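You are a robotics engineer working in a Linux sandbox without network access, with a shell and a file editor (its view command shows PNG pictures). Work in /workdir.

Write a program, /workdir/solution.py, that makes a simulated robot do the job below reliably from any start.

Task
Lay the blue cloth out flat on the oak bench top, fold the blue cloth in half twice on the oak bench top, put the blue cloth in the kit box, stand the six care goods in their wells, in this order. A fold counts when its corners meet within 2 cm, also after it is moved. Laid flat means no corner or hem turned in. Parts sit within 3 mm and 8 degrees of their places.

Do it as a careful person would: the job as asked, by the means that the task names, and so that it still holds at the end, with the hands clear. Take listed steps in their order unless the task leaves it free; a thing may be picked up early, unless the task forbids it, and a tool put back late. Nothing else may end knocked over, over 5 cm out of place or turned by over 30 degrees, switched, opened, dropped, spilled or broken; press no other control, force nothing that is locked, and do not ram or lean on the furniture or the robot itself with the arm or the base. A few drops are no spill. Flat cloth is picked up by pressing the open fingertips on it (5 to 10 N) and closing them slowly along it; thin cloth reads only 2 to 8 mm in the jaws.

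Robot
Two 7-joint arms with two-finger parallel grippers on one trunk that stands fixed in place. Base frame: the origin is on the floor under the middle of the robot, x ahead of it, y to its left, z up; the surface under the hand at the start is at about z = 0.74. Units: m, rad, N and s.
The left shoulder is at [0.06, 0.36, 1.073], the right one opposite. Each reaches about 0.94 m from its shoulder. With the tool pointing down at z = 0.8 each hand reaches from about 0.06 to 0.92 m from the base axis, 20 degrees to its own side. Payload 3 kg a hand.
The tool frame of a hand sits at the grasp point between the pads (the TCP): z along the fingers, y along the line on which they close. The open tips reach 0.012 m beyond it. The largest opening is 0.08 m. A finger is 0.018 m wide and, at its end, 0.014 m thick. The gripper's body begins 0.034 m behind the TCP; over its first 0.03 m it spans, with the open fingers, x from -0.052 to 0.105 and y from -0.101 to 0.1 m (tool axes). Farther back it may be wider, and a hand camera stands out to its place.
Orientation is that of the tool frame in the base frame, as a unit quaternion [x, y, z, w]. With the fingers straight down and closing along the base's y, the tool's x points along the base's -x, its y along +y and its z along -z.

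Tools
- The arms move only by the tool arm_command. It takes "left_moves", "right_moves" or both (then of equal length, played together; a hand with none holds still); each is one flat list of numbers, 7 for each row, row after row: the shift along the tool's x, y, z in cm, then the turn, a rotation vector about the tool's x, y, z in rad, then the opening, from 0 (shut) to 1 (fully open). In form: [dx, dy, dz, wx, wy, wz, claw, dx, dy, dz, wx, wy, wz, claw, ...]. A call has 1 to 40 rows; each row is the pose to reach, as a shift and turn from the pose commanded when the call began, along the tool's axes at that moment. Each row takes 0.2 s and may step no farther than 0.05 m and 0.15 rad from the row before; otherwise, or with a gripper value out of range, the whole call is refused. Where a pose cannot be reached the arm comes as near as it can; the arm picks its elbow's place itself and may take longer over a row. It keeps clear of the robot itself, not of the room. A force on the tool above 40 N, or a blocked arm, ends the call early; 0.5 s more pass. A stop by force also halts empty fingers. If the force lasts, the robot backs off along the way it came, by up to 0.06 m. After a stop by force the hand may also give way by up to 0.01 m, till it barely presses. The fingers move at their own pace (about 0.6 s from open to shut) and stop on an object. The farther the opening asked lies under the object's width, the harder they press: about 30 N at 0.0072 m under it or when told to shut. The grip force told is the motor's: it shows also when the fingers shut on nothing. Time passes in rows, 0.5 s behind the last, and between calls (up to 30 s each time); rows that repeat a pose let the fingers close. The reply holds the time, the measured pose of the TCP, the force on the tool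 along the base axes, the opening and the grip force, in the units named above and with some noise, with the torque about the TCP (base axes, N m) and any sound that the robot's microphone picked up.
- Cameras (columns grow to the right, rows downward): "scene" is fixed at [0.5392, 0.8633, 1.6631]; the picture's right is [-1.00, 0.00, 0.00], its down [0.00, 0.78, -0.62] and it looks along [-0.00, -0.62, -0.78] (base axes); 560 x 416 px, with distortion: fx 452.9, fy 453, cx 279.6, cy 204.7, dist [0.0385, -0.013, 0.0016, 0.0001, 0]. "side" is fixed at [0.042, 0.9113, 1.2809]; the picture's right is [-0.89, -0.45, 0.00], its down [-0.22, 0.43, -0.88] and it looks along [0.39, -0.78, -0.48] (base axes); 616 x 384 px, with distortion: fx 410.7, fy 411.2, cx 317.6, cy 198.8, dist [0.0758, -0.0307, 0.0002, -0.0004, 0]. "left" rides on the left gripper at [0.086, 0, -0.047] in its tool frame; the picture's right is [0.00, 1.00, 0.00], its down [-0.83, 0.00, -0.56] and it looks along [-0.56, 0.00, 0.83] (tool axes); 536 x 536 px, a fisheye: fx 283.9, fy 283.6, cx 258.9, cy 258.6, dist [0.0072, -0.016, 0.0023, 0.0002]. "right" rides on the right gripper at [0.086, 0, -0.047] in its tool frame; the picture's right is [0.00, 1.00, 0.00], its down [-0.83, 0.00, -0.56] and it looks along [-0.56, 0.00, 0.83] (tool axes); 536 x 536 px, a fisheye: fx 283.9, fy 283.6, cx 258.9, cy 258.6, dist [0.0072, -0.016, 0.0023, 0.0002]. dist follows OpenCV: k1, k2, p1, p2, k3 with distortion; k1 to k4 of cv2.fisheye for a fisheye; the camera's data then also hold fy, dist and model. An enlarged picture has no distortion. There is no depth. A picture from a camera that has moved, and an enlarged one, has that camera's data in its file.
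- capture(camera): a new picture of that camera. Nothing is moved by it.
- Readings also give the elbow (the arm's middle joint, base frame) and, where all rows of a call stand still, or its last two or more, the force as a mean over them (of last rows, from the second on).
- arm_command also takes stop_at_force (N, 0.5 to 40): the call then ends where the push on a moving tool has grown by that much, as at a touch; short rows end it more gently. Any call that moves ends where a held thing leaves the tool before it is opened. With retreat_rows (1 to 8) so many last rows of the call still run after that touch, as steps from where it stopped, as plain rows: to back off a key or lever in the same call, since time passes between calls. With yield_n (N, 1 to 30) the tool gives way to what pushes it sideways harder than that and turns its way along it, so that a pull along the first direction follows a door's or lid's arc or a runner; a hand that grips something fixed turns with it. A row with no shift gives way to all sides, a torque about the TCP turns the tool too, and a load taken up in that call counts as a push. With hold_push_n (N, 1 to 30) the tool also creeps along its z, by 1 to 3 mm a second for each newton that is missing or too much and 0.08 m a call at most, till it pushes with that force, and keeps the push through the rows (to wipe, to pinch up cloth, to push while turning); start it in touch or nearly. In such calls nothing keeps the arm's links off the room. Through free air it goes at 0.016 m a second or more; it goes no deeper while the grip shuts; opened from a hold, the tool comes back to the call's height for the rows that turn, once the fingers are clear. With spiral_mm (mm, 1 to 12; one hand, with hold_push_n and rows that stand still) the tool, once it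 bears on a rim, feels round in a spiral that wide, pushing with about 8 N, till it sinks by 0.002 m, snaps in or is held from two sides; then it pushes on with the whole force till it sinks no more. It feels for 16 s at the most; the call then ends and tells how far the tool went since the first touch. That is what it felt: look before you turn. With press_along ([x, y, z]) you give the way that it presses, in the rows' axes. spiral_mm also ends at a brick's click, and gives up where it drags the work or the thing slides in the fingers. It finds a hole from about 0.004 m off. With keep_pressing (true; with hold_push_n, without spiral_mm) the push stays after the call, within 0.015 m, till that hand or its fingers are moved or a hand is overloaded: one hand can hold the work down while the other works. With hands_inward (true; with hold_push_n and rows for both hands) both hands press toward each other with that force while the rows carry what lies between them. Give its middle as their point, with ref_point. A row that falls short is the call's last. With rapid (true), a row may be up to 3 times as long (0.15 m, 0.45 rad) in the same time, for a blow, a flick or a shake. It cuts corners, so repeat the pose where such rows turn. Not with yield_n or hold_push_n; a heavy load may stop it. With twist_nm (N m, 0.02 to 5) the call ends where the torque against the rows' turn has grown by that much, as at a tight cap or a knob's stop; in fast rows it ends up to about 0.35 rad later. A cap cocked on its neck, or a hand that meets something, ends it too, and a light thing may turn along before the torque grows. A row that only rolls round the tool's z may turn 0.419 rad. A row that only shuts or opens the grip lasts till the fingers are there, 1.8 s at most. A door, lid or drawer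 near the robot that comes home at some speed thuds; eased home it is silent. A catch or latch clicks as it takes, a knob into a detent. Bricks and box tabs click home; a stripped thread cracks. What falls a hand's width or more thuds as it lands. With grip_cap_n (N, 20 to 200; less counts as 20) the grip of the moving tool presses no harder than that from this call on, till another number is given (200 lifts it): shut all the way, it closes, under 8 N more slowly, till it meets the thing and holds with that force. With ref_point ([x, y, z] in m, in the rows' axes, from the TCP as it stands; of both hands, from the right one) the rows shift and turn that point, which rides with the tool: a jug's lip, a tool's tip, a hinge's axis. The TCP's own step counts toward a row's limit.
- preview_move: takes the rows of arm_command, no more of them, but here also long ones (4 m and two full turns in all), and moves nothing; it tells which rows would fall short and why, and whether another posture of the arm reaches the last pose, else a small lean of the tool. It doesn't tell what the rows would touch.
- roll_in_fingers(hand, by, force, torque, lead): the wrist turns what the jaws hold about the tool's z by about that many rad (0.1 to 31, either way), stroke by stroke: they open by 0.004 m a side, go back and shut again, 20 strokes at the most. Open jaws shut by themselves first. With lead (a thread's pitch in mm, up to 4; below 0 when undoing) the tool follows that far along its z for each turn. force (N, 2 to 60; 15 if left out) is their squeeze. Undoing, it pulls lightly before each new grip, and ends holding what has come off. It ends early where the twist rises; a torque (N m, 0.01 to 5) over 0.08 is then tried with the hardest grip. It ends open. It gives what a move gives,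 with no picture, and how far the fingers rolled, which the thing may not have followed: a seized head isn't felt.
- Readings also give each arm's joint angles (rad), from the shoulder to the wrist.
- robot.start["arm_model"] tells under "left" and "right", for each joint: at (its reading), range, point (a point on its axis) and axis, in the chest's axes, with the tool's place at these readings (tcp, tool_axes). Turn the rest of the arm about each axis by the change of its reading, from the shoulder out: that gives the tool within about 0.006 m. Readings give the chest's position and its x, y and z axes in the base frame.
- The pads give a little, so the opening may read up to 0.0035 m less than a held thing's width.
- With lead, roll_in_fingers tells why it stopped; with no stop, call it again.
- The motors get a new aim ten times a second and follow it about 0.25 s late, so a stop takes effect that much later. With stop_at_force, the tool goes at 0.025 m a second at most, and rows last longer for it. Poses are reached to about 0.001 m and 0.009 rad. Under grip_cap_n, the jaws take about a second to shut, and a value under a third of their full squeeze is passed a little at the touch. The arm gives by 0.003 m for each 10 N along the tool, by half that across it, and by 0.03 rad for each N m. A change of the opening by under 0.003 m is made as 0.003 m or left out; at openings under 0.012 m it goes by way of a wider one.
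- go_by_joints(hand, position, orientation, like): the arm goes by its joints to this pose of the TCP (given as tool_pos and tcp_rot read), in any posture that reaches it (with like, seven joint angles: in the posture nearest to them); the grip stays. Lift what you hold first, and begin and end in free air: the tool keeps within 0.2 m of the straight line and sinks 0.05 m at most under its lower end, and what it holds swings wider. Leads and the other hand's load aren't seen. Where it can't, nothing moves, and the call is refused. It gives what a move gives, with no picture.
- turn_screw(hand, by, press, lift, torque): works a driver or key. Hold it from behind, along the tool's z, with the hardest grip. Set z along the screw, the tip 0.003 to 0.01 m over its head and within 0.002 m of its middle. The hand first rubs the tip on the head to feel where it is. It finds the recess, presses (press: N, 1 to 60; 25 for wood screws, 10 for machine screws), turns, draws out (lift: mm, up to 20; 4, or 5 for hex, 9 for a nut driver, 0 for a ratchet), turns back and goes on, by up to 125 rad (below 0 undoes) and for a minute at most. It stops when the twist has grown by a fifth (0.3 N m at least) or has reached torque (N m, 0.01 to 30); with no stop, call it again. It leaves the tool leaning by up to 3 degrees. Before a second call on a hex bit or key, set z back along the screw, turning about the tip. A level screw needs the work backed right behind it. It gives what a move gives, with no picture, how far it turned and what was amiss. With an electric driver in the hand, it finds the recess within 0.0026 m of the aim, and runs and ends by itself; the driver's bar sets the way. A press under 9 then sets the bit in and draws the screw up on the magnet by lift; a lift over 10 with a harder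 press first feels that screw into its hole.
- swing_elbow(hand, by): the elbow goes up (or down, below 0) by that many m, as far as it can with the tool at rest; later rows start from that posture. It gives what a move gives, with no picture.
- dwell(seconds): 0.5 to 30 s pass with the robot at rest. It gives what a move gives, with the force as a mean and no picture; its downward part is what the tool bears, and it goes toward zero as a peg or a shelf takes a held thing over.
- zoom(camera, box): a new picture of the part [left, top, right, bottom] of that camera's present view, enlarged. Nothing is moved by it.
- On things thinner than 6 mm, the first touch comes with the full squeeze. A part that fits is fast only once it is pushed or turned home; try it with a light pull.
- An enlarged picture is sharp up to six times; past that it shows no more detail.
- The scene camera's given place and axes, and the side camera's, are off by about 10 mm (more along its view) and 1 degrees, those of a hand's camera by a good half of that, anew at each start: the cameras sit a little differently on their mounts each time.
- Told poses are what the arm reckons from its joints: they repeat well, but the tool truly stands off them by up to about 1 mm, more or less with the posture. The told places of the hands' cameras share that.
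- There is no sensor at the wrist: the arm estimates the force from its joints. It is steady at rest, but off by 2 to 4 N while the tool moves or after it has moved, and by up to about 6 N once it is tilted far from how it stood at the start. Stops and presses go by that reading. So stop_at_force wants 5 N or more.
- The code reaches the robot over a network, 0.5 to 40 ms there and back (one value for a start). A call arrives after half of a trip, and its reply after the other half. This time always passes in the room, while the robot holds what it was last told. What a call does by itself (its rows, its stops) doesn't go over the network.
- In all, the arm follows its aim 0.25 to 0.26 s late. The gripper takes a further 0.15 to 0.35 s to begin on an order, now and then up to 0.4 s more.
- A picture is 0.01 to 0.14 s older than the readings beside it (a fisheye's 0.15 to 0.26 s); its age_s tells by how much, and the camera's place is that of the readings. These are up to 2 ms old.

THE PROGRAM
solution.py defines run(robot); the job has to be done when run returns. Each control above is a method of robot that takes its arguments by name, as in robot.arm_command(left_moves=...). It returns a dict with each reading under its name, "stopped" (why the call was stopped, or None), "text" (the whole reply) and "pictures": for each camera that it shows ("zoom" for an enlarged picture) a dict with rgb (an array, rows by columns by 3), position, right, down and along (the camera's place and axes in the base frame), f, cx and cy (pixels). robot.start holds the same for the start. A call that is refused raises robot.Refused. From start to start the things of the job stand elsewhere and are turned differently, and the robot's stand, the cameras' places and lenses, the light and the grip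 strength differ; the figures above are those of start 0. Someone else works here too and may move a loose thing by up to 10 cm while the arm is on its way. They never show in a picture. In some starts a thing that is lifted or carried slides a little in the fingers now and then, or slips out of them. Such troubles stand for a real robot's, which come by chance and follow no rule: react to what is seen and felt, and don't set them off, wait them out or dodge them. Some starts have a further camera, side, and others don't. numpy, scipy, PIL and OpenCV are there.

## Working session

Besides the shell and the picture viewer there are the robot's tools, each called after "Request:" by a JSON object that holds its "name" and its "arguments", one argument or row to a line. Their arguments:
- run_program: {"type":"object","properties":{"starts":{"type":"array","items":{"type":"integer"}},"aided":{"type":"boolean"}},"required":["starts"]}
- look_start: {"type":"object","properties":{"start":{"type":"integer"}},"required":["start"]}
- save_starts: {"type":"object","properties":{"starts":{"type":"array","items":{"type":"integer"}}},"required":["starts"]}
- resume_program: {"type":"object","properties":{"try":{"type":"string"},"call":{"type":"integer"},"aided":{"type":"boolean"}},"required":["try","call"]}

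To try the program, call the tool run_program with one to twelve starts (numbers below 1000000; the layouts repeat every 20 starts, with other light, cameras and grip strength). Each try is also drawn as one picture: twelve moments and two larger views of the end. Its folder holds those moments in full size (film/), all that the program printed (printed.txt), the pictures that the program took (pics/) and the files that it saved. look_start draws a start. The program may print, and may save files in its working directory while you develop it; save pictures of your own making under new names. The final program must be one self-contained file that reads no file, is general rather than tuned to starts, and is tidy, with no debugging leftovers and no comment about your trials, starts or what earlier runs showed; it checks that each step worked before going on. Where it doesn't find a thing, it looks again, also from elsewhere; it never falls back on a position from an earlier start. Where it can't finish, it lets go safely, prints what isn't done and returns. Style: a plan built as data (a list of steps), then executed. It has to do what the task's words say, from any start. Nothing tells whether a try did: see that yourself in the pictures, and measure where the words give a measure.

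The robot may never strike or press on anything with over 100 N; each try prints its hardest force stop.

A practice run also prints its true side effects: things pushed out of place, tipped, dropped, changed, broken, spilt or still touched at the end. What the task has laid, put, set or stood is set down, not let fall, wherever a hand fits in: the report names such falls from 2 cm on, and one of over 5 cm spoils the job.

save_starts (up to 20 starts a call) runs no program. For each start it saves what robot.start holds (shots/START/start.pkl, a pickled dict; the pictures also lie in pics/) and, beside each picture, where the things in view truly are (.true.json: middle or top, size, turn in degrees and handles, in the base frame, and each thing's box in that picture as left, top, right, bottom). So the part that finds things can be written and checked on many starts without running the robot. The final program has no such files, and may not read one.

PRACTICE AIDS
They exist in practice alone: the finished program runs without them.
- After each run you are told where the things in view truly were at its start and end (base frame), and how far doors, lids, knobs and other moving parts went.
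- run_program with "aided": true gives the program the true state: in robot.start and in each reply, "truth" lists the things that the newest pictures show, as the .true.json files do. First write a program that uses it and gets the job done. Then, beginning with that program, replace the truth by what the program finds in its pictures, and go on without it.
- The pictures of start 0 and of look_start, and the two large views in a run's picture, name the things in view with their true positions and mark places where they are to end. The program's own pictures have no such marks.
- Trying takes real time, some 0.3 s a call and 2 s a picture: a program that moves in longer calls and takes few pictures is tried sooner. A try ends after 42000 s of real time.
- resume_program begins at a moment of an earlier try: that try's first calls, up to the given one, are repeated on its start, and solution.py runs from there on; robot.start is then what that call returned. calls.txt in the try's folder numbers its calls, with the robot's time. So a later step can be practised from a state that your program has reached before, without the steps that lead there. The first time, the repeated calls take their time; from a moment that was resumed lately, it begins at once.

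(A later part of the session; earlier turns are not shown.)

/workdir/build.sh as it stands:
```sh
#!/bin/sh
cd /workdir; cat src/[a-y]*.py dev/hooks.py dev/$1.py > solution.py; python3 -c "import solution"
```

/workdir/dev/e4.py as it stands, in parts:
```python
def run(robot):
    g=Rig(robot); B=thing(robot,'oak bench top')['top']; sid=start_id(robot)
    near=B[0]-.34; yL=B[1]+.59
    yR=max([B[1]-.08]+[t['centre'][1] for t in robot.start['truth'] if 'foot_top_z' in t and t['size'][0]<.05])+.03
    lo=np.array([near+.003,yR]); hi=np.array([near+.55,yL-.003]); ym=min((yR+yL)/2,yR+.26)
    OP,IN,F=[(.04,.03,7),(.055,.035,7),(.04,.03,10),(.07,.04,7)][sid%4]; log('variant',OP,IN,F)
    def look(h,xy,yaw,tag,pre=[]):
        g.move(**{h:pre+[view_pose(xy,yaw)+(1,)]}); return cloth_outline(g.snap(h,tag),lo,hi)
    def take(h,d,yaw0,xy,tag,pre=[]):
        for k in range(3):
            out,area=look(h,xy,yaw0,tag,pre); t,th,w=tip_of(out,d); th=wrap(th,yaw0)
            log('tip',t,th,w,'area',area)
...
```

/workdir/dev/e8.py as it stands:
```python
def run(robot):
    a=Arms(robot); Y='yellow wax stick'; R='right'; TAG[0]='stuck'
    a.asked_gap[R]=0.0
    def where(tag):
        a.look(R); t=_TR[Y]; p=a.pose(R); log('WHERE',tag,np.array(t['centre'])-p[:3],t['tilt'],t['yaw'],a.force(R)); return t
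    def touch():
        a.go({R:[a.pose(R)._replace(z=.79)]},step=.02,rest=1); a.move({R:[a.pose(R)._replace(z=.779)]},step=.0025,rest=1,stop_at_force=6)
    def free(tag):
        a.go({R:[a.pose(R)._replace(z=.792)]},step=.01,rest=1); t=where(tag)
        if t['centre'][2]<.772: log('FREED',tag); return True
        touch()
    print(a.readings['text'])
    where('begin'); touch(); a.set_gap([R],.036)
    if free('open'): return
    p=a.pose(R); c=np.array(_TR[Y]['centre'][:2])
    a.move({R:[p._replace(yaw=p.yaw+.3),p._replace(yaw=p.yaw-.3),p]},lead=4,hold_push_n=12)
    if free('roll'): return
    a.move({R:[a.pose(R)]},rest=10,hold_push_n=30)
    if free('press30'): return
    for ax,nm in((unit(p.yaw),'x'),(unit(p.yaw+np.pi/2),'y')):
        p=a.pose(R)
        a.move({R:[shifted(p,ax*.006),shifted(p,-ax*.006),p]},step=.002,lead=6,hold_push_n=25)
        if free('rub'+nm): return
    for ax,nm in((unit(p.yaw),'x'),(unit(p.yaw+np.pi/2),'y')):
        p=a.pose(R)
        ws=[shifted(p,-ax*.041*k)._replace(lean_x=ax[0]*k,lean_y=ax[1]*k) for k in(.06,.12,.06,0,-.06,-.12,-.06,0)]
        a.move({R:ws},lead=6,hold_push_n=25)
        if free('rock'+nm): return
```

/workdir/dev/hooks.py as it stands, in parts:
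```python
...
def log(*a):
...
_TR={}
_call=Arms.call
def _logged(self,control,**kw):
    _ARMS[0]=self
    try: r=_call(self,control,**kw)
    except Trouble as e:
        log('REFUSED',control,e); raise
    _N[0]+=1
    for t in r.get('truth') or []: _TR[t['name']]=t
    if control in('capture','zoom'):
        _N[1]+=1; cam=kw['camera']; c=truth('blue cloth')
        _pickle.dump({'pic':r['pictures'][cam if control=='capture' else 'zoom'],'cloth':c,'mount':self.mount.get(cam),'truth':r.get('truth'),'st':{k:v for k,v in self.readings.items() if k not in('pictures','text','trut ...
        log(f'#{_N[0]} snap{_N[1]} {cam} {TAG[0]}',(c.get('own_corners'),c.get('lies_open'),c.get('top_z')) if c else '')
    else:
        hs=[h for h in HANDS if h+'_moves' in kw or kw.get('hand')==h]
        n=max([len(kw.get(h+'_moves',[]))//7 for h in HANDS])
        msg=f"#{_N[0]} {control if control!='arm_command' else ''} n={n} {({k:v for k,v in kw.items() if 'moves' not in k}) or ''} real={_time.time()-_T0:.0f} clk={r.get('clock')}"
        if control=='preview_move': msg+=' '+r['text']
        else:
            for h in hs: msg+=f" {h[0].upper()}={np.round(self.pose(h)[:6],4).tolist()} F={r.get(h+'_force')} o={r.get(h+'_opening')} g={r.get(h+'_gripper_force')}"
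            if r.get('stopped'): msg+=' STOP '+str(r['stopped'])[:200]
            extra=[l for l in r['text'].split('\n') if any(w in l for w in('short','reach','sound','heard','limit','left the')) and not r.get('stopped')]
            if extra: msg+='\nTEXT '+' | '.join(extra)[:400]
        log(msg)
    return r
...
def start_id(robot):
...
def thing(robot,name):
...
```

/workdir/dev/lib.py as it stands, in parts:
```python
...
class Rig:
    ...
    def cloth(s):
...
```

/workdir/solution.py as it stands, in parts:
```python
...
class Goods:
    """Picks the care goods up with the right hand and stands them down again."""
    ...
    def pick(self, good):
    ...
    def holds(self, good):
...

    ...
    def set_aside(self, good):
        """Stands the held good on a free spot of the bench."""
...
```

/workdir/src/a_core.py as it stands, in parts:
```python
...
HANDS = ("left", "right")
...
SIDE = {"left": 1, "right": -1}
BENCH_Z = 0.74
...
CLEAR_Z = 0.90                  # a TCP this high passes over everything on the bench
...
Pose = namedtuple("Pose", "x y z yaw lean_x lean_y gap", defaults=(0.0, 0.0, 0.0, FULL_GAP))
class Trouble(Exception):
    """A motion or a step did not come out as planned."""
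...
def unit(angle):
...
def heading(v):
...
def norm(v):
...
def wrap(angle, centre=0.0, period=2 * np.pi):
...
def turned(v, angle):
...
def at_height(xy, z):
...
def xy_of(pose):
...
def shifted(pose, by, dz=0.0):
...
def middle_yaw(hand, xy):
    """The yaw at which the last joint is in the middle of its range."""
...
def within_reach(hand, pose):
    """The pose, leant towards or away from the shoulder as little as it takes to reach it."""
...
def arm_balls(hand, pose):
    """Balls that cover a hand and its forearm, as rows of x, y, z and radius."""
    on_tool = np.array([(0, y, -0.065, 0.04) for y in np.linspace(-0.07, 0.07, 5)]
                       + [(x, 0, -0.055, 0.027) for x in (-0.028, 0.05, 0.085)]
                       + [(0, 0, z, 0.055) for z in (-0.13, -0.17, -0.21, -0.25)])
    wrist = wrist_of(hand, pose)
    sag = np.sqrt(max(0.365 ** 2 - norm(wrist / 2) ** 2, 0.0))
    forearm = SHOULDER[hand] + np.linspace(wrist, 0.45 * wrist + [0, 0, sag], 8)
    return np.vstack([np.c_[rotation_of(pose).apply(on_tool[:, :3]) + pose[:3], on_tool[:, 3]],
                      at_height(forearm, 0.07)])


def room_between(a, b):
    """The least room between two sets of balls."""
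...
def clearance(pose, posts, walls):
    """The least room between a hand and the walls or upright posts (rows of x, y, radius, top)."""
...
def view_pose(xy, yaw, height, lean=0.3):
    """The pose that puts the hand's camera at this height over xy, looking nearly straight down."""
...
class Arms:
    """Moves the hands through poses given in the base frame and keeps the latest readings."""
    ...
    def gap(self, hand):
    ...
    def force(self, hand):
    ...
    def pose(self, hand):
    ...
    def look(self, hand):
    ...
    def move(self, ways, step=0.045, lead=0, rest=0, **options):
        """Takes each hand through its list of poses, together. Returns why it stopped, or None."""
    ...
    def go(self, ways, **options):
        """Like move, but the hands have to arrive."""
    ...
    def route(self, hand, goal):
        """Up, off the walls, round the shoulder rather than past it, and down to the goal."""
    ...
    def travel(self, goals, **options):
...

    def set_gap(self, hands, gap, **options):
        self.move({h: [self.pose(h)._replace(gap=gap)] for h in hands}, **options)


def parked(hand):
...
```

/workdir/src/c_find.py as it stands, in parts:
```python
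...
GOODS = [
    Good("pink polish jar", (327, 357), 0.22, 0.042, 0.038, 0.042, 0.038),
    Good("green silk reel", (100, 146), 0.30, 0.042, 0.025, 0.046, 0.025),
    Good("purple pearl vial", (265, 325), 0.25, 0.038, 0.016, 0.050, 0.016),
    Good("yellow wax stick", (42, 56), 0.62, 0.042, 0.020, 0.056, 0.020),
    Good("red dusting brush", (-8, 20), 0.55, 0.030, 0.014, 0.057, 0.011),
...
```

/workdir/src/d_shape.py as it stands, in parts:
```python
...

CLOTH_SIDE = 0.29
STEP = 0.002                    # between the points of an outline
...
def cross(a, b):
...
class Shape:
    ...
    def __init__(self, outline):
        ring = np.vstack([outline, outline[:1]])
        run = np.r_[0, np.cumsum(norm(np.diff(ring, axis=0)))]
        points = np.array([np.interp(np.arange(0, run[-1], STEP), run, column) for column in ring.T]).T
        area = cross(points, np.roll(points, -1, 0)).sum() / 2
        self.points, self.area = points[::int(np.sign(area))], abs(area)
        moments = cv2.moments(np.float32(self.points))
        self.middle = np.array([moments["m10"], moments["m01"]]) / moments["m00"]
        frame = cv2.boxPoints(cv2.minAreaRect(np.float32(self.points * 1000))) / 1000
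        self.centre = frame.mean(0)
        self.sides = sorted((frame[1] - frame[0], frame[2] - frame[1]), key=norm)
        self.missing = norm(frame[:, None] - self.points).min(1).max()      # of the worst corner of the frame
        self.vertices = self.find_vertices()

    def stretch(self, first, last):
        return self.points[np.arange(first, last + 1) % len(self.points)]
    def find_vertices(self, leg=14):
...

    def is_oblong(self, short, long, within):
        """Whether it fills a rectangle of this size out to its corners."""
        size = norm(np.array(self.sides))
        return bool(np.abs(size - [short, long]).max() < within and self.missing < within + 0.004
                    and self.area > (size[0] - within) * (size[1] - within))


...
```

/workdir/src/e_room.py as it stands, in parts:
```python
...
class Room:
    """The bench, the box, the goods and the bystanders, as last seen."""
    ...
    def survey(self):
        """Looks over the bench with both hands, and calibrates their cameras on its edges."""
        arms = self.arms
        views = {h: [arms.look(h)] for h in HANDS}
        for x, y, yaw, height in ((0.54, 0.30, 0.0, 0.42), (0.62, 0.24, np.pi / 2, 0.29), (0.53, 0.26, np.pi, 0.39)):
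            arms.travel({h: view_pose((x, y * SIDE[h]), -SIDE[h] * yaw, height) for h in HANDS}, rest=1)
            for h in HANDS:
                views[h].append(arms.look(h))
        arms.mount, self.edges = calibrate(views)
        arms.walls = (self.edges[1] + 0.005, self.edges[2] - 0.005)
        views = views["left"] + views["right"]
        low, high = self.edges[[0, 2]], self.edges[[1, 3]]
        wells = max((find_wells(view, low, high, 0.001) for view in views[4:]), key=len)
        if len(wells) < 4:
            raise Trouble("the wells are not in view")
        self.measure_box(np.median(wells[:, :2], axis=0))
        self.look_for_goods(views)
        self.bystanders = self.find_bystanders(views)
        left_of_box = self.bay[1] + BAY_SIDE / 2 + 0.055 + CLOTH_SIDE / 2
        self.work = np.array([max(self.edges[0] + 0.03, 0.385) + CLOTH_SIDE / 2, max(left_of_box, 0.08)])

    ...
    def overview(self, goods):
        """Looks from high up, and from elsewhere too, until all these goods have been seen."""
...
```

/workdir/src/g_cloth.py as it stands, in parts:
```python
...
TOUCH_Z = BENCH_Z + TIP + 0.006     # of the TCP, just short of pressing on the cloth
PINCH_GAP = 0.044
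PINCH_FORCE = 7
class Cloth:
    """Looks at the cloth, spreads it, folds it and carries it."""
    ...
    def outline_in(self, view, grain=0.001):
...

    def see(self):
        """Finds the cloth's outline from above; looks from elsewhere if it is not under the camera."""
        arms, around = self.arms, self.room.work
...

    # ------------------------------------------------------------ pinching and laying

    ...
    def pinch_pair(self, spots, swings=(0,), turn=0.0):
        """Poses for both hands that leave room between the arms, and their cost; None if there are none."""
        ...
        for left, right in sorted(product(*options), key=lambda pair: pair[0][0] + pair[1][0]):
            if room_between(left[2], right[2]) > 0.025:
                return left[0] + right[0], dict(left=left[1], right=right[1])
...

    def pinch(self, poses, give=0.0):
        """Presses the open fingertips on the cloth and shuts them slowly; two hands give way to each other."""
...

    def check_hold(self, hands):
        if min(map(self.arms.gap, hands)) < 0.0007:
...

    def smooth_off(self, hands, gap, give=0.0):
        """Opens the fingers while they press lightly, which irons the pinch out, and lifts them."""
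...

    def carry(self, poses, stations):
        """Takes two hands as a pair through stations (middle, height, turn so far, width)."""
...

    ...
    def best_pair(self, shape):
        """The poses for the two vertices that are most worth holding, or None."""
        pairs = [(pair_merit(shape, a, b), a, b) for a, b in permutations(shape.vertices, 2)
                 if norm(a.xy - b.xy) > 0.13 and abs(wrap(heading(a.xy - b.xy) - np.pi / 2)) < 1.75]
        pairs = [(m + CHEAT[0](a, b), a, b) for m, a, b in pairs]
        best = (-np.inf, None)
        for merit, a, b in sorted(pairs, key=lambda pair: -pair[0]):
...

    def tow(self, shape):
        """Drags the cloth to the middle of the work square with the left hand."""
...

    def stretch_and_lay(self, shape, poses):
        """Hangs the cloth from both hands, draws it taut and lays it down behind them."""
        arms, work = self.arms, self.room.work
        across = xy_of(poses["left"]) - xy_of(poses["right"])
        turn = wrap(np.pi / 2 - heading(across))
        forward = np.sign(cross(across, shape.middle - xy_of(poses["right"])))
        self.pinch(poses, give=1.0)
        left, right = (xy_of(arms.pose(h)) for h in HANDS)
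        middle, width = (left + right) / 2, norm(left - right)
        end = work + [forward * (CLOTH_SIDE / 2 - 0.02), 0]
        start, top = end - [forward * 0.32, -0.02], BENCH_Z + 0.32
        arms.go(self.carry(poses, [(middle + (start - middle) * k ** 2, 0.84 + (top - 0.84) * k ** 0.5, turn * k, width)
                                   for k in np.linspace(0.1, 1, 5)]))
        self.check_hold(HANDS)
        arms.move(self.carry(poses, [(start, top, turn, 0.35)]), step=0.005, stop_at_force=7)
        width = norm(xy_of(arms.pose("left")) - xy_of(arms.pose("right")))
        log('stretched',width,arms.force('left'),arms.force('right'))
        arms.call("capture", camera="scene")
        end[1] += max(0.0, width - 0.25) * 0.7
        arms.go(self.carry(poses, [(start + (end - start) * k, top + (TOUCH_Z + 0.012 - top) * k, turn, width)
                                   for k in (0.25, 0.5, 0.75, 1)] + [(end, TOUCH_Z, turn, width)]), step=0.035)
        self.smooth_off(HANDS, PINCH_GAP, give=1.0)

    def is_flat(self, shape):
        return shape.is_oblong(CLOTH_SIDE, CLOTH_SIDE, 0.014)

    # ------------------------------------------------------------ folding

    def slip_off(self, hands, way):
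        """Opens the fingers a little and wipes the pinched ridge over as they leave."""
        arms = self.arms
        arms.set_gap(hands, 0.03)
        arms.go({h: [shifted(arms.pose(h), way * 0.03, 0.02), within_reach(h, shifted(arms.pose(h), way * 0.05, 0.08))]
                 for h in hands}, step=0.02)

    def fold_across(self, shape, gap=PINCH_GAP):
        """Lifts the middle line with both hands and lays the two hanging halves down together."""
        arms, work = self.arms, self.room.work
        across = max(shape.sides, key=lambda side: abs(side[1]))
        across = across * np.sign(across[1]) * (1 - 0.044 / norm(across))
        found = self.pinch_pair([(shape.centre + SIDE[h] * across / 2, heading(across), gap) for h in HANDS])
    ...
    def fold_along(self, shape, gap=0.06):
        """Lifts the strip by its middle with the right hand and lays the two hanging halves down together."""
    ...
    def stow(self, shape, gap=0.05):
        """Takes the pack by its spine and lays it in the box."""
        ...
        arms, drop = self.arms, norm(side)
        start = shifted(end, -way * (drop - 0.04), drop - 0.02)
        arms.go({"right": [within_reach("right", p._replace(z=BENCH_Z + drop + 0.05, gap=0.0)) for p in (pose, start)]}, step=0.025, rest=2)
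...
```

```bash
cd /workdir && grep -v snap runs/009_start8/log.txt | cut -c1-200
```

```text
WHERE begin [-0.0017 -0.0003 -0.012 ] 1 143.0 [-1.7  0.3 -1.3]
#2  n=7  real=132 clk=52.2 R=[0.5082, -0.3887, 0.79, 0.022, 0.004, -0.002] F=[-0.8, 0.7, 0.1] o=0.0198 g=44.1
#3  n=6 {'stop_at_force': 6} real=137 clk=53.9 R=[0.5086, -0.3887, 0.7808, 0.022, 0.004, -0.004] F=[-1.4, 0.9, 4.0] o=0.0196 g=43.8
#4  n=1  real=140 clk=55.0 R=[0.5088, -0.389, 0.7806, 0.022, 0.0041, -0.006] F=[-2.4, 0.4, 3.6] o=0.0358 g=0.2
#5  n=3  real=144 clk=56.2 R=[0.5088, -0.3891, 0.7903, 0.022, 0.004, -0.004] F=[-0.6, 0.7, -1.1] o=0.0356 g=0.0
WHERE open [-0.0018 -0.0079 -0.0123] 1 143.0 [-0.6  0.7 -1.1]
#7  n=2  real=148 clk=57.2 R=[0.5088, -0.3891, 0.7903, 0.022, 0.004, -0.004] F=[-0.7, 0.7, -1.1] o=0.0356 g=0.0
#8  n=6 {'stop_at_force': 6} real=152 clk=59.0 R=[0.5088, -0.3893, 0.7806, 0.022, 0.004, -0.004] F=[-0.5, 0.8, 0.4] o=0.0356 g=0.1 STOP stopped in row 6 (right hand): the force on the tool changed by 
#9  n=15 {'hold_push_n': 12} real=162 clk=62.5 R=[0.5094, -0.3904, 0.7805, 0.02, 0.0041, -0.012] F=[-3.2, -0.6, 11.3] o=0.0358 g=0.4
#10  n=3  real=166 clk=63.7 R=[0.5091, -0.3895, 0.7863, 0.022, 0.002, -0.004] F=[-1.7, 0.5, -0.8] o=0.0356 g=0.1
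WHERE roll [-0.0011 -0.0085 -0.0123] 1 143.0 [-1.7  0.5 -0.8]
#12  n=2  real=171 clk=64.6 R=[0.5092, -0.3897, 0.79, 0.022, 0.004, -0.004] F=[-1.4, 0.5, -0.8] o=0.0356 g=0.0
#13  n=6 {'stop_at_force': 6} real=177 clk=66.6 R=[0.5093, -0.3894, 0.7808, 0.022, 0.004, -0.004] F=[-0.7, -0.2, 1.6] o=0.0356 g=0.0 STOP stopped in row 6 (right hand): the force on the tool changed b
#14  n=11 {'hold_push_n': 30} real=184 clk=69.3 R=[0.5112, -0.391, 0.7805, 0.018, 0.0062, -0.0199] F=[-7.6, -1.3, 29.2] o=0.036 g=1.7
#15  n=3  real=187 clk=70.4 R=[0.5102, -0.3904, 0.7806, 0.022, 0.0061, -0.0079] F=[-1.1, 1.0, 5.2] o=0.0358 g=0.2
WHERE press30 [-0.0012 -0.0076 -0.0126] 2 143.0 [-1.1  1.   5.2]
FREED press30
```

```bash
cd /workdir && python3 - <<'EOF'
s=open('dev/e8.py').read()
s=s.replace("a.go({R:[a.pose(R)._replace(z=.792)]},step=.01,rest=1); t=where(tag)","a.move({R:[a.pose(R)._replace(z=.797)]},step=.01); a.move({R:[a.pose(R)._replace(z=.795)]},step=.01,rest=1); t=where(tag)")
s=s.replace("    print(a.readings['text'])\n","")
s=s.replace("""    a.move({R:[p._replace(yaw=p.yaw+.3),p._replace(yaw=p.yaw-.3),p]},lead=4,hold_push_n=12)
    if free('roll'): return
""","")
open('dev/e8.py','w').write(s)
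EOF
./build.sh e8
```

```text
(no output)
```

Request:
{"name": "resume_program", "arguments": {
  "try": "008_start8",
  "call": 36,
  "aided": true
}}

```text
start 8: the program ran to its end; ended at 99 s after 37 calls; force stops 1, the hardest at 40 N; side effects: none; picture: runs/010_start8/film.png
truly, at the start (base frame, m): blue cloth middle [0.451, 0.435, 0.758], its own corners [[0.351, 0.44, 0.751], [0.434, 0.422, 0.741], [0.473, 0.364, 0.755], [0.446, 0.542, 0.741]], 29% lying open; oak bench top top [0.54, 0.06, 0.74], turned -90.0 degrees; kit box top [0.45, -0.118, 0.744], turned -90.0 degrees; teal wash bottle middle [0.269, 0.069, 0.775], turned 47.0 degrees; yellow wax stick middle [0.306, -0.005, 0.768], turned -146.0 degrees; pink polish jar middle [0.29, -0.191, 0.761], turned 88.0 degrees; red dusting brush middle [0.396, -0.369, 0.768], turned 3.0 degrees; green silk reel middle [0.315, -0.313, 0.763], turned 177.0 degrees; purple pearl vial middle [0.255, -0.276, 0.765], turned 146.0 degrees; navy kit box middle [0.45, -0.17, 0.753], turned -90.0 degrees
truly, at the end (base frame, m): blue cloth middle [0.451, 0.435, 0.758], its own corners [[0.351, 0.44, 0.751], [0.434, 0.422, 0.741], [0.473, 0.364, 0.755], [0.446, 0.542, 0.741]], 29% lying open; oak bench top top [0.54, 0.06, 0.74], turned -90.0 degrees; kit box top [0.45, -0.118, 0.744], turned -90.0 degrees; teal wash bottle middle [0.269, 0.069, 0.775], turned 47.0 degrees; yellow wax stick middle [0.51, -0.396, 0.768], turned 143.0 degrees; pink polish jar middle [0.29, -0.191, 0.761], turned 88.0 degrees; red dusting brush middle [0.396, -0.369, 0.768], turned 3.0 degrees; green silk reel middle [0.315, -0.313, 0.763], turned 177.0 degrees; purple pearl vial middle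 [0.255, -0.276, 0.765], turned 146.0 degrees; navy kit box middle [0.45, -0.17, 0.753], turned -90.0 degrees
```

```bash
cd /workdir && grep "WHERE\|FREED\|hold_push" runs/010_start8/log.txt | cut -c1-200
```

```text
WHERE begin [-0.0017 -0.0003 -0.012 ] 1 143.0 [-1.7  0.3 -1.3]
WHERE open [-0.0016 -0.0081 -0.013 ] 1 143.0 [-0.2  0.2 -0.4]
#10  n=11 {'hold_push_n': 30} real=34 clk=62.6 R=[0.5108, -0.3896, 0.7803, 0.018, 0.0062, -0.0179] F=[-7.5, -1.3, 29.2] o=0.036 g=1.4
WHERE press30 [-0.0012 -0.0081 -0.0125] 1 143.0 [-0.9  0.5  0. ]
#16  n=18 {'hold_push_n': 25} real=56 clk=71.7 R=[0.5134, -0.3899, 0.7804, 0.024, 0.0142, -0.0178] F=[-0.8, -1.3, 26.9] o=0.036 g=0.8
WHERE rubx [-0.0018 -0.0084 -0.0128] 1 144.0 [-0.5  1.2 -0.7]
#22  n=21 {'hold_push_n': 25} real=82 clk=81.2 R=[0.5122, -0.3906, 0.7803, 0.02, 0.0082, -0.0179] F=[-3.7, -3.0, 26.6] o=0.036 g=2.2
WHERE ruby [-0.0012 -0.008  -0.013 ] 1 144.0 [-1.4 -0.5 -2.1]
#28  n=14 {'hold_push_n': 25} real=102 clk=89.2 R=[0.5128, -0.3916, 0.7805, 0.018, 0.0121, -0.0119] F=[-2.9, -2.7, 23.9] o=0.036 g=1.3
WHERE rockx [-0.0016 -0.0076 -0.0129] 1 144.0 [-1.4  0.9 -0.6]
#34  n=14 {'hold_push_n': 25} real=122 clk=97.1 R=[0.5111, -0.3902, 0.7635, 0.022, 0.002, -0.002] F=[-0.4, 1.9, 0.6] o=0.0356 g=0.0
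WHERE rocky [-0.0006 -0.0056 -0.027 ] 0 143.0 [-1.6  1.8 -1.1]
FREED rocky
```

```bash
cd /workdir && cp src/g_cloth.py dev/g_cloth_008.txt && python3 - <<'EOF'
import re
def sub(f,a,b,n=1):
    s=open(f).read(); assert a in s,(f,a); open(f,'w').write(s.replace(a,b) if n==0 else s.replace(a,b,n))
sub('src/a_core.py','at_height(forearm, 0.07)','at_height(forearm, 0.075)')
sub('src/a_core.py','''    def set_gap(self''','''    def part_hands(self):
        """Moves the hands up and away from each other, as far as they will go."""
        across = unit(heading(xy_of(self.pose("left")) - xy_of(self.pose("right")))) + [0, 1]
        for hand in HANDS * 2:
            self.move({hand: [shifted(self.pose(hand), 0.02 * SIDE[hand] * across, 0.03)]})

    def set_gap(self''')
sub('src/d_shape.py','CLOTH_SIDE = 0.29','CLOTH_SIDE = 0.285')
sub('src/d_shape.py','''        self.vertices = self.find_vertices()
''','''        self.vertices = self.find_vertices()
        self.corners = [max(self.vertices, key=lambda v: v.xy @ (corner - self.centre), default=None) for corner in frame]
''')
sub('src/d_shape.py','''    def is_oblong''','''    def spans(self, apart):
        """The lengths between corners that are so many apart: 1 for the hems, 2 for the diagonals."""
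        places = np.array([corner.xy for corner in self.corners])
        return norm(places - np.roll(places, -apart, 0))

    def shows_four_corners(self):
        return (self.area > 0.62 * CLOTH_SIDE ** 2 and len(self.vertices) >= 4 and self.spans(1).min() > 0.17
                and all(corner.angle < 2.0 for corner in self.corners))

    def is_oblong''')
sub('src/e_room.py','max(self.edges[0] + 0.03, 0.385)','max(self.edges[0] + 0.045, 0.385)')
s=open('src/g_cloth.py').read()
a=s.index('    def see(self):'); b=s.index('    # ------------------------------------------------------------ pinching and laying')
s=s[:a]+'''    def aside(self, hand):
        """Where a hand waits while the other one works on the cloth."""
        x, y = self.room.work
        return Pose(x - 0.08, y + 0.44 * SIDE[hand], 0.98, -SIDE[hand] * np.pi / 2)

    def see(self):
        """Finds the cloth's outline from above; looks from elsewhere if it is not under the camera."""
        arms, work = self.arms, self.room.work
        around = work if self.shape else work + [0, 0.15]
        for shift in ((0, 0), (0, 0.25), (0.1, 0.1), (-0.1, 0.1)):
            hand = "left" if around[1] > work[1] + 0.05 else "right"
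            above = view_pose(around - [0, 0.02 * SIDE[hand]], -SIDE[hand] * np.pi / 2, 0.38, 0.45)
            arms.travel({h: within_reach(h, above) if h == hand else self.aside(h) for h in HANDS}, rest=1)
            self.shape = self.outline_in(arms.look(hand))
            arms.look("left" if hand == "right" else "right")
            if self.shape and norm(self.shape.middle - around) < 0.13:
                return self.shape
            around = self.shape.middle if self.shape else work + shift
        raise Trouble("the cloth is not to be seen")

'''+s[b:]
a=s.index('    def pinch(self, poses'); b=s.index('    def check_hold')
s=s[:a]+'''    def come_down(self, poses):
        """Brings the fingertips to just over the cloth, two hands from outside; an idle hand steps aside."""
        arms = self.arms
        middle = np.mean([xy_of(p) for p in poses.values()], axis=0)
        ways = {h: arms.route(h, self.aside(h)) for h in HANDS}
        for hand, pose in poses.items():
            outside, above = (within_reach(hand, shifted(pose, k * (xy_of(pose) - middle), 0.09)) for k in (0.25, 0))
            ways[hand] = arms.route(hand, outside._replace(z=CLEAR_Z)) + [above, pose._replace(z=pose.z + 0.012)]
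        arms.go(ways)
        arms.go({h: [p] for h, p in poses.items()}, step=0.012)

    def pinch(self, poses, drifts=None):
        """Presses the open fingertips on the cloth and shuts them slowly, drifting so that no hem is strained."""
        arms = self.arms
        self.come_down(poses)
        arms.move({h: [shifted(p, drifts[h] * k if drifts else (0, 0))._replace(gap=p.gap * (1 - k))
                       for k in np.linspace(0, 1, 9)] for h, p in poses.items()}, lead=3, rest=4, hold_push_n=PINCH_FORCE)
        arms.go({h: [shifted(arms.pose(h), (0, 0), 0.03)] for h in poses}, lead=1)
        log('pinched',{h:arms.gap(h) for h in poses})
        self.check_hold(poses)

'''+s[b:]
a=s.index('    def smooth_off'); b=s.index('    def carry')
s=s[:a]+'''    def press_and_slide(self, slides, gap):
        """Presses lightly on the cloth while the hands slide and the fingers open to this gap; then lifts them."""
        arms = self.arms
        poses = {h: arms.pose(h) for h in slides}
        arms.move({h: [shifted(p, slides[h] * k)._replace(gap=p.gap + (gap - p.gap) * k) for k in np.linspace(0, 1, 6)]
                   for h, p in poses.items()}, lead=3, rest=2, hold_push_n=5)
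        arms.go({h: [within_reach(h, shifted(arms.pose(h), (0, 0), 0.08))] for h in slides})

'''+s[b:]
s=s.replace("room_between(left[2], right[2]) > 0.025","room_between(left[2], right[2]) > 0.029")
s=s.replace("- np.pi / 2)) < 1.75]","- np.pi / 2)) < 1.45]")
s=s.replace("        pairs = [(m + CHEAT[0](a, b), a, b) for m, a, b in pairs]\n","")
a=s.index('    def stretch_and_lay'); b=s.index('    # ------------------------------------------------------------ folding')
s=s[:a]+'''    def stretch_and_lay(self, shape, poses):
        """Hangs the cloth from both hands, draws it taut and lays it down behind them."""
        arms, work = self.arms, self.room.work
        across = xy_of(poses["left"]) - xy_of(poses["right"])
        turn = wrap(np.pi / 2 - heading(across))
        forward = np.sign(cross(across, shape.middle - xy_of(poses["right"])))
        give = {h: PINCH_GAP / 2 * abs(cross(unit(p.yaw), across)) / norm(across) for h, p in poses.items()}
        self.pinch(poses, {h: -SIDE[h] * give[h] * across / norm(across) * (norm(across) > 0.2) for h in HANDS})
        left, right = (xy_of(arms.pose(h)) for h in HANDS)
        middle, width = (left + right) / 2, norm(left - right)
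        end = work + [forward * (CLOTH_SIDE / 2 - 0.03), 0]
        start, top = end - [forward * 0.30, -0.02], BENCH_Z + 0.31
        arms.go(self.carry(poses, [(middle + (start - middle) * k ** 2, 0.84 + (top - 0.84) * k ** 0.5, turn * k, width)
                                   for k in np.linspace(0.1, 1, 5)]))
        arms.move(self.carry(poses, [(start, top, turn, 0.35)]), step=0.005, stop_at_force=6)
        width = norm(xy_of(arms.pose("left")) - xy_of(arms.pose("right")))
        log('stretched',round(width,3),arms.force('left'),arms.force('right'),[arms.gap(h) for h in HANDS])
        end[1] += max(0.0, width - 0.25) * 0.7
        arms.go(self.carry(poses, [(start + (end - start) * k, TOUCH_Z + (top - TOUCH_Z) * height, turn, width)
                                   for k, height in ((0.3, 0.66), (0.6, 0.33), (0.9, 0.05), (1, 0))]), step=0.035)
        self.press_and_slide({h: np.array([forward * 0.015, SIDE[h] * give[h]]) for h in HANDS}, PINCH_GAP)

    def pull_diagonal(self, shape, inset=0.03, beyond=0.006, gap=0.026):
        """Presses on the ends of the slacker diagonal and draws them apart, which takes the pleats out."""
        i = int(np.argmin(shape.spans(2)[:2]))
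        left, right = sorted((shape.corners[i].xy, shape.corners[i + 2].xy), key=lambda xy: -xy[1])
        outward = unit(heading(left - right))
        found = self.pinch_pair([(left - inset * outward, heading(outward), gap), (right + inset * outward, heading(outward), gap)],
                                (0, -0.4, 0.4, -0.8, 0.8))
        if not found:
            raise Trouble("the cloth's corners are out of reach")
        self.come_down(found[1])
        slack = max(CLOTH_SIDE * np.sqrt(2) - norm(left - right), 0.0)
        self.press_and_slide({h: SIDE[h] * outward * (slack / 2 + beyond) for h in HANDS}, gap)

    def is_flat(self, shape):
        return (shape.shows_four_corners() and shape.spans(1).min() > CLOTH_SIDE - 0.013
                and shape.spans(2).min() > np.sqrt(2) * CLOTH_SIDE - 0.015 and shape.area > 0.93 * CLOTH_SIDE ** 2)

'''+s[b:]
s=s.replace("start = shifted(end, -way * (drop - 0.04), drop - 0.02)","start = shifted(end, -way * (drop - 0.01), drop - 0.02)")
open('src/g_cloth.py','w').write(s)
EOF
cat > dev/e9.py <<'EOF'
def report(tag,s):
    c=np.array(_TR['blue cloth']['own_corners'])
    log('SHAPE',tag,'area',round(s.area/CLOTH_SIDE**2,3),'frame',np.int32(norm(np.array(s.sides))*1000),'miss',int(s.missing*1000),*((np.int32(s.spans(1)*1000),np.int32(s.spans(2)[:2]*1000)) if s.shows_four_corners() else ()),'| open',_TR['blue cloth']['lies_open'],'top',_TR['blue cloth']['top_z'],np.int32([1000*norm(c[i]-c[j]) for i,j in((0,1),(1,2),(2,3),(3,0),(0,2),(1,3))]))
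def let_go(a):
    hs=[h for h in HANDS if a.asked_gap[h]==0]
    if hs:
        if any(a.gap(h)>.0007 for h in hs): a.move({h:[within_reach(h,a.pose(h)._replace(z=min(a.pose(h).z,.80)))] for h in hs})
        a.set_gap(hs,.05)
    a.part_hands()
def clear_square(a,room):
    G=Goods(a,room); TAG[0]='aside'
    for k in range(2):
      for g in GOODS:
        try:
            if g not in room.goods: room.overview([g])
            if room.goods[g][1]>room.work[1]-.26: G.pick(g); G.set_aside(g)
        except Trouble as e:
            log('TROUBLE',e); a.move({'right':[a.pose('right')._replace(z=CLEAR_Z)]})
            if G.holds(g): return False
    return True
def sticky(robot,sid):
    a=Arms(robot); Y='yellow wax stick'; R='right'; rng=np.random.default_rng(sid); TAG[0]='st'
    def where():
        r=_call(a,'capture',camera=R); t=[t for t in r['truth'] if t['name']==Y]
        return (np.array(t[0]['centre']),t[0]['tilt']) if t else (None,None)
    c=np.array(thing(robot,Y)['centre']); others=np.array([[*t['centre'][:2],.02,.81] for t in robot.start['truth'] if 'foot_top_z' in t and t['name']!=Y and t.get('size',[1])[0]<.06])
    my=middle_yaw(R,c[:2]); yaws=[y for y in my+np.arange(-2,2,.1) if clearance(Pose(*c[:2],.774,y,0,0,.036),others,(9,-9))>.004]
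    y0=min(yaws,key=lambda y:abs(y-my+.6)); a.travel({'left':parked('left'),R:Pose(*c[:2],.84,y0,0,0,.036)}); c,_=where()
    for n in range(90):
        h=(.041,.034,.0555)[n%3]; yaw=rng.choice([y for y in yaws if abs(y-y0)<.25])
        p=Pose(*(c[:2]+rng.normal(0,.0012,2)),BENCH_Z+h,yaw,0,0,.036)
        a.go({R:[p._replace(z=a.pose(R).z),p]},step=.02); a.set_gap([R],0.0); o=a.gap(R); p=p._replace(gap=0.0)
        a.move({R:[shifted(p,(0,0),.008),shifted(p,(0,0),.003)]}); a.move({R:[shifted(p,(0,0),-.002)]},step=.0025,rest=1,stop_at_force=6)
        a.set_gap([R],.036); a.go({R:[shifted(a.pose(R),(0,0),.012)]}); c,tilt=where(); stuck=c[2]>.773
        log('CYCLE',h,o,'STUCK' if stuck else 'free',tilt,np.round(turned(c[:2]-xy_of(a.pose(R)),-yaw)*1000,1))
        if tilt>20: return
        for amp,push in((.06,12),(.12,12),(.12,20),(.18,25),(.25,25)):
            if not stuck: break
            a.move({R:[shifted(a.pose(R),(0,0),-.014)]},step=.0025,rest=1,stop_at_force=6)
            p=a.pose(R); ax=unit(p.yaw+np.pi/2)
            a.move({R:[shifted(p,-ax*h*k)._replace(lean_x=ax[0]*k,lean_y=ax[1]*k) for k in amp*np.array([.5,1,.5,0,-.5,-1,-.5,0])]},lead=4,hold_push_n=push)
            for k in range(2): a.move({R:[shifted(p,(0,0),.012)]},step=.01)
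            c,tilt=where(); stuck=c[2]>.773; log('ROCK',amp,push,stuck,tilt)
        if stuck or tilt>20: return
def run(robot):
    sid=start_id(robot)
    if sid in(6,9,10,14): return sticky(robot,sid)
    a=Arms(robot); room=Room(a)
    TAG[0]='survey'; room.survey(); log('edges',room.edges,'bay',room.bay,'work',room.work)
    if not clear_square(a,room): return
    C=Cloth(a,room); flat=False; pulls=0
    for k in range(10):
        try:
            TAG[0]=f'see{k}'; s=C.see(); report(k,s); TAG[0]=f'op{k}'
            if C.is_flat(s): flat=True; break
            if k==9: break
            if s.shows_four_corners() and pulls<3:
                pulls+=1; log('PULL'); C.pull_diagonal(s,*[(.03,.006),(.04,.04)][sid%2]); continue
            poses=C.best_pair(s); pulls=0
            if poses: log('R2',[np.array(p) for p in poses.values()]); C.stretch_and_lay(s,poses)
            else: log('TOW'); C.tow(s)
        except Trouble as e: log('TROUBLE',e); let_go(a)
    if not flat and s.area<.85*CLOTH_SIDE**2: return
    try:
        TAG[0]='f1'; C.fold_across(s); TAG[0]='see_f1'; s=C.see(); report('f1',s)
        TAG[0]='f2'; C.fold_along(s,[.06,.044][sid//2%2]); TAG[0]='see_f2'; s=C.see(); report('f2',s)
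        TAG[0]='box'; C.stow(s); TAG[0]='see_box'; a.travel({'left':parked('left'),'right':view_pose(room.bay,0,.3,.4)}); a.look('right'); report('box',s)
    except Trouble as e: log('TROUBLE',e); let_go(a)
EOF
./build.sh e9 && python3 -c "import solution"
```

```text
(no output)
```

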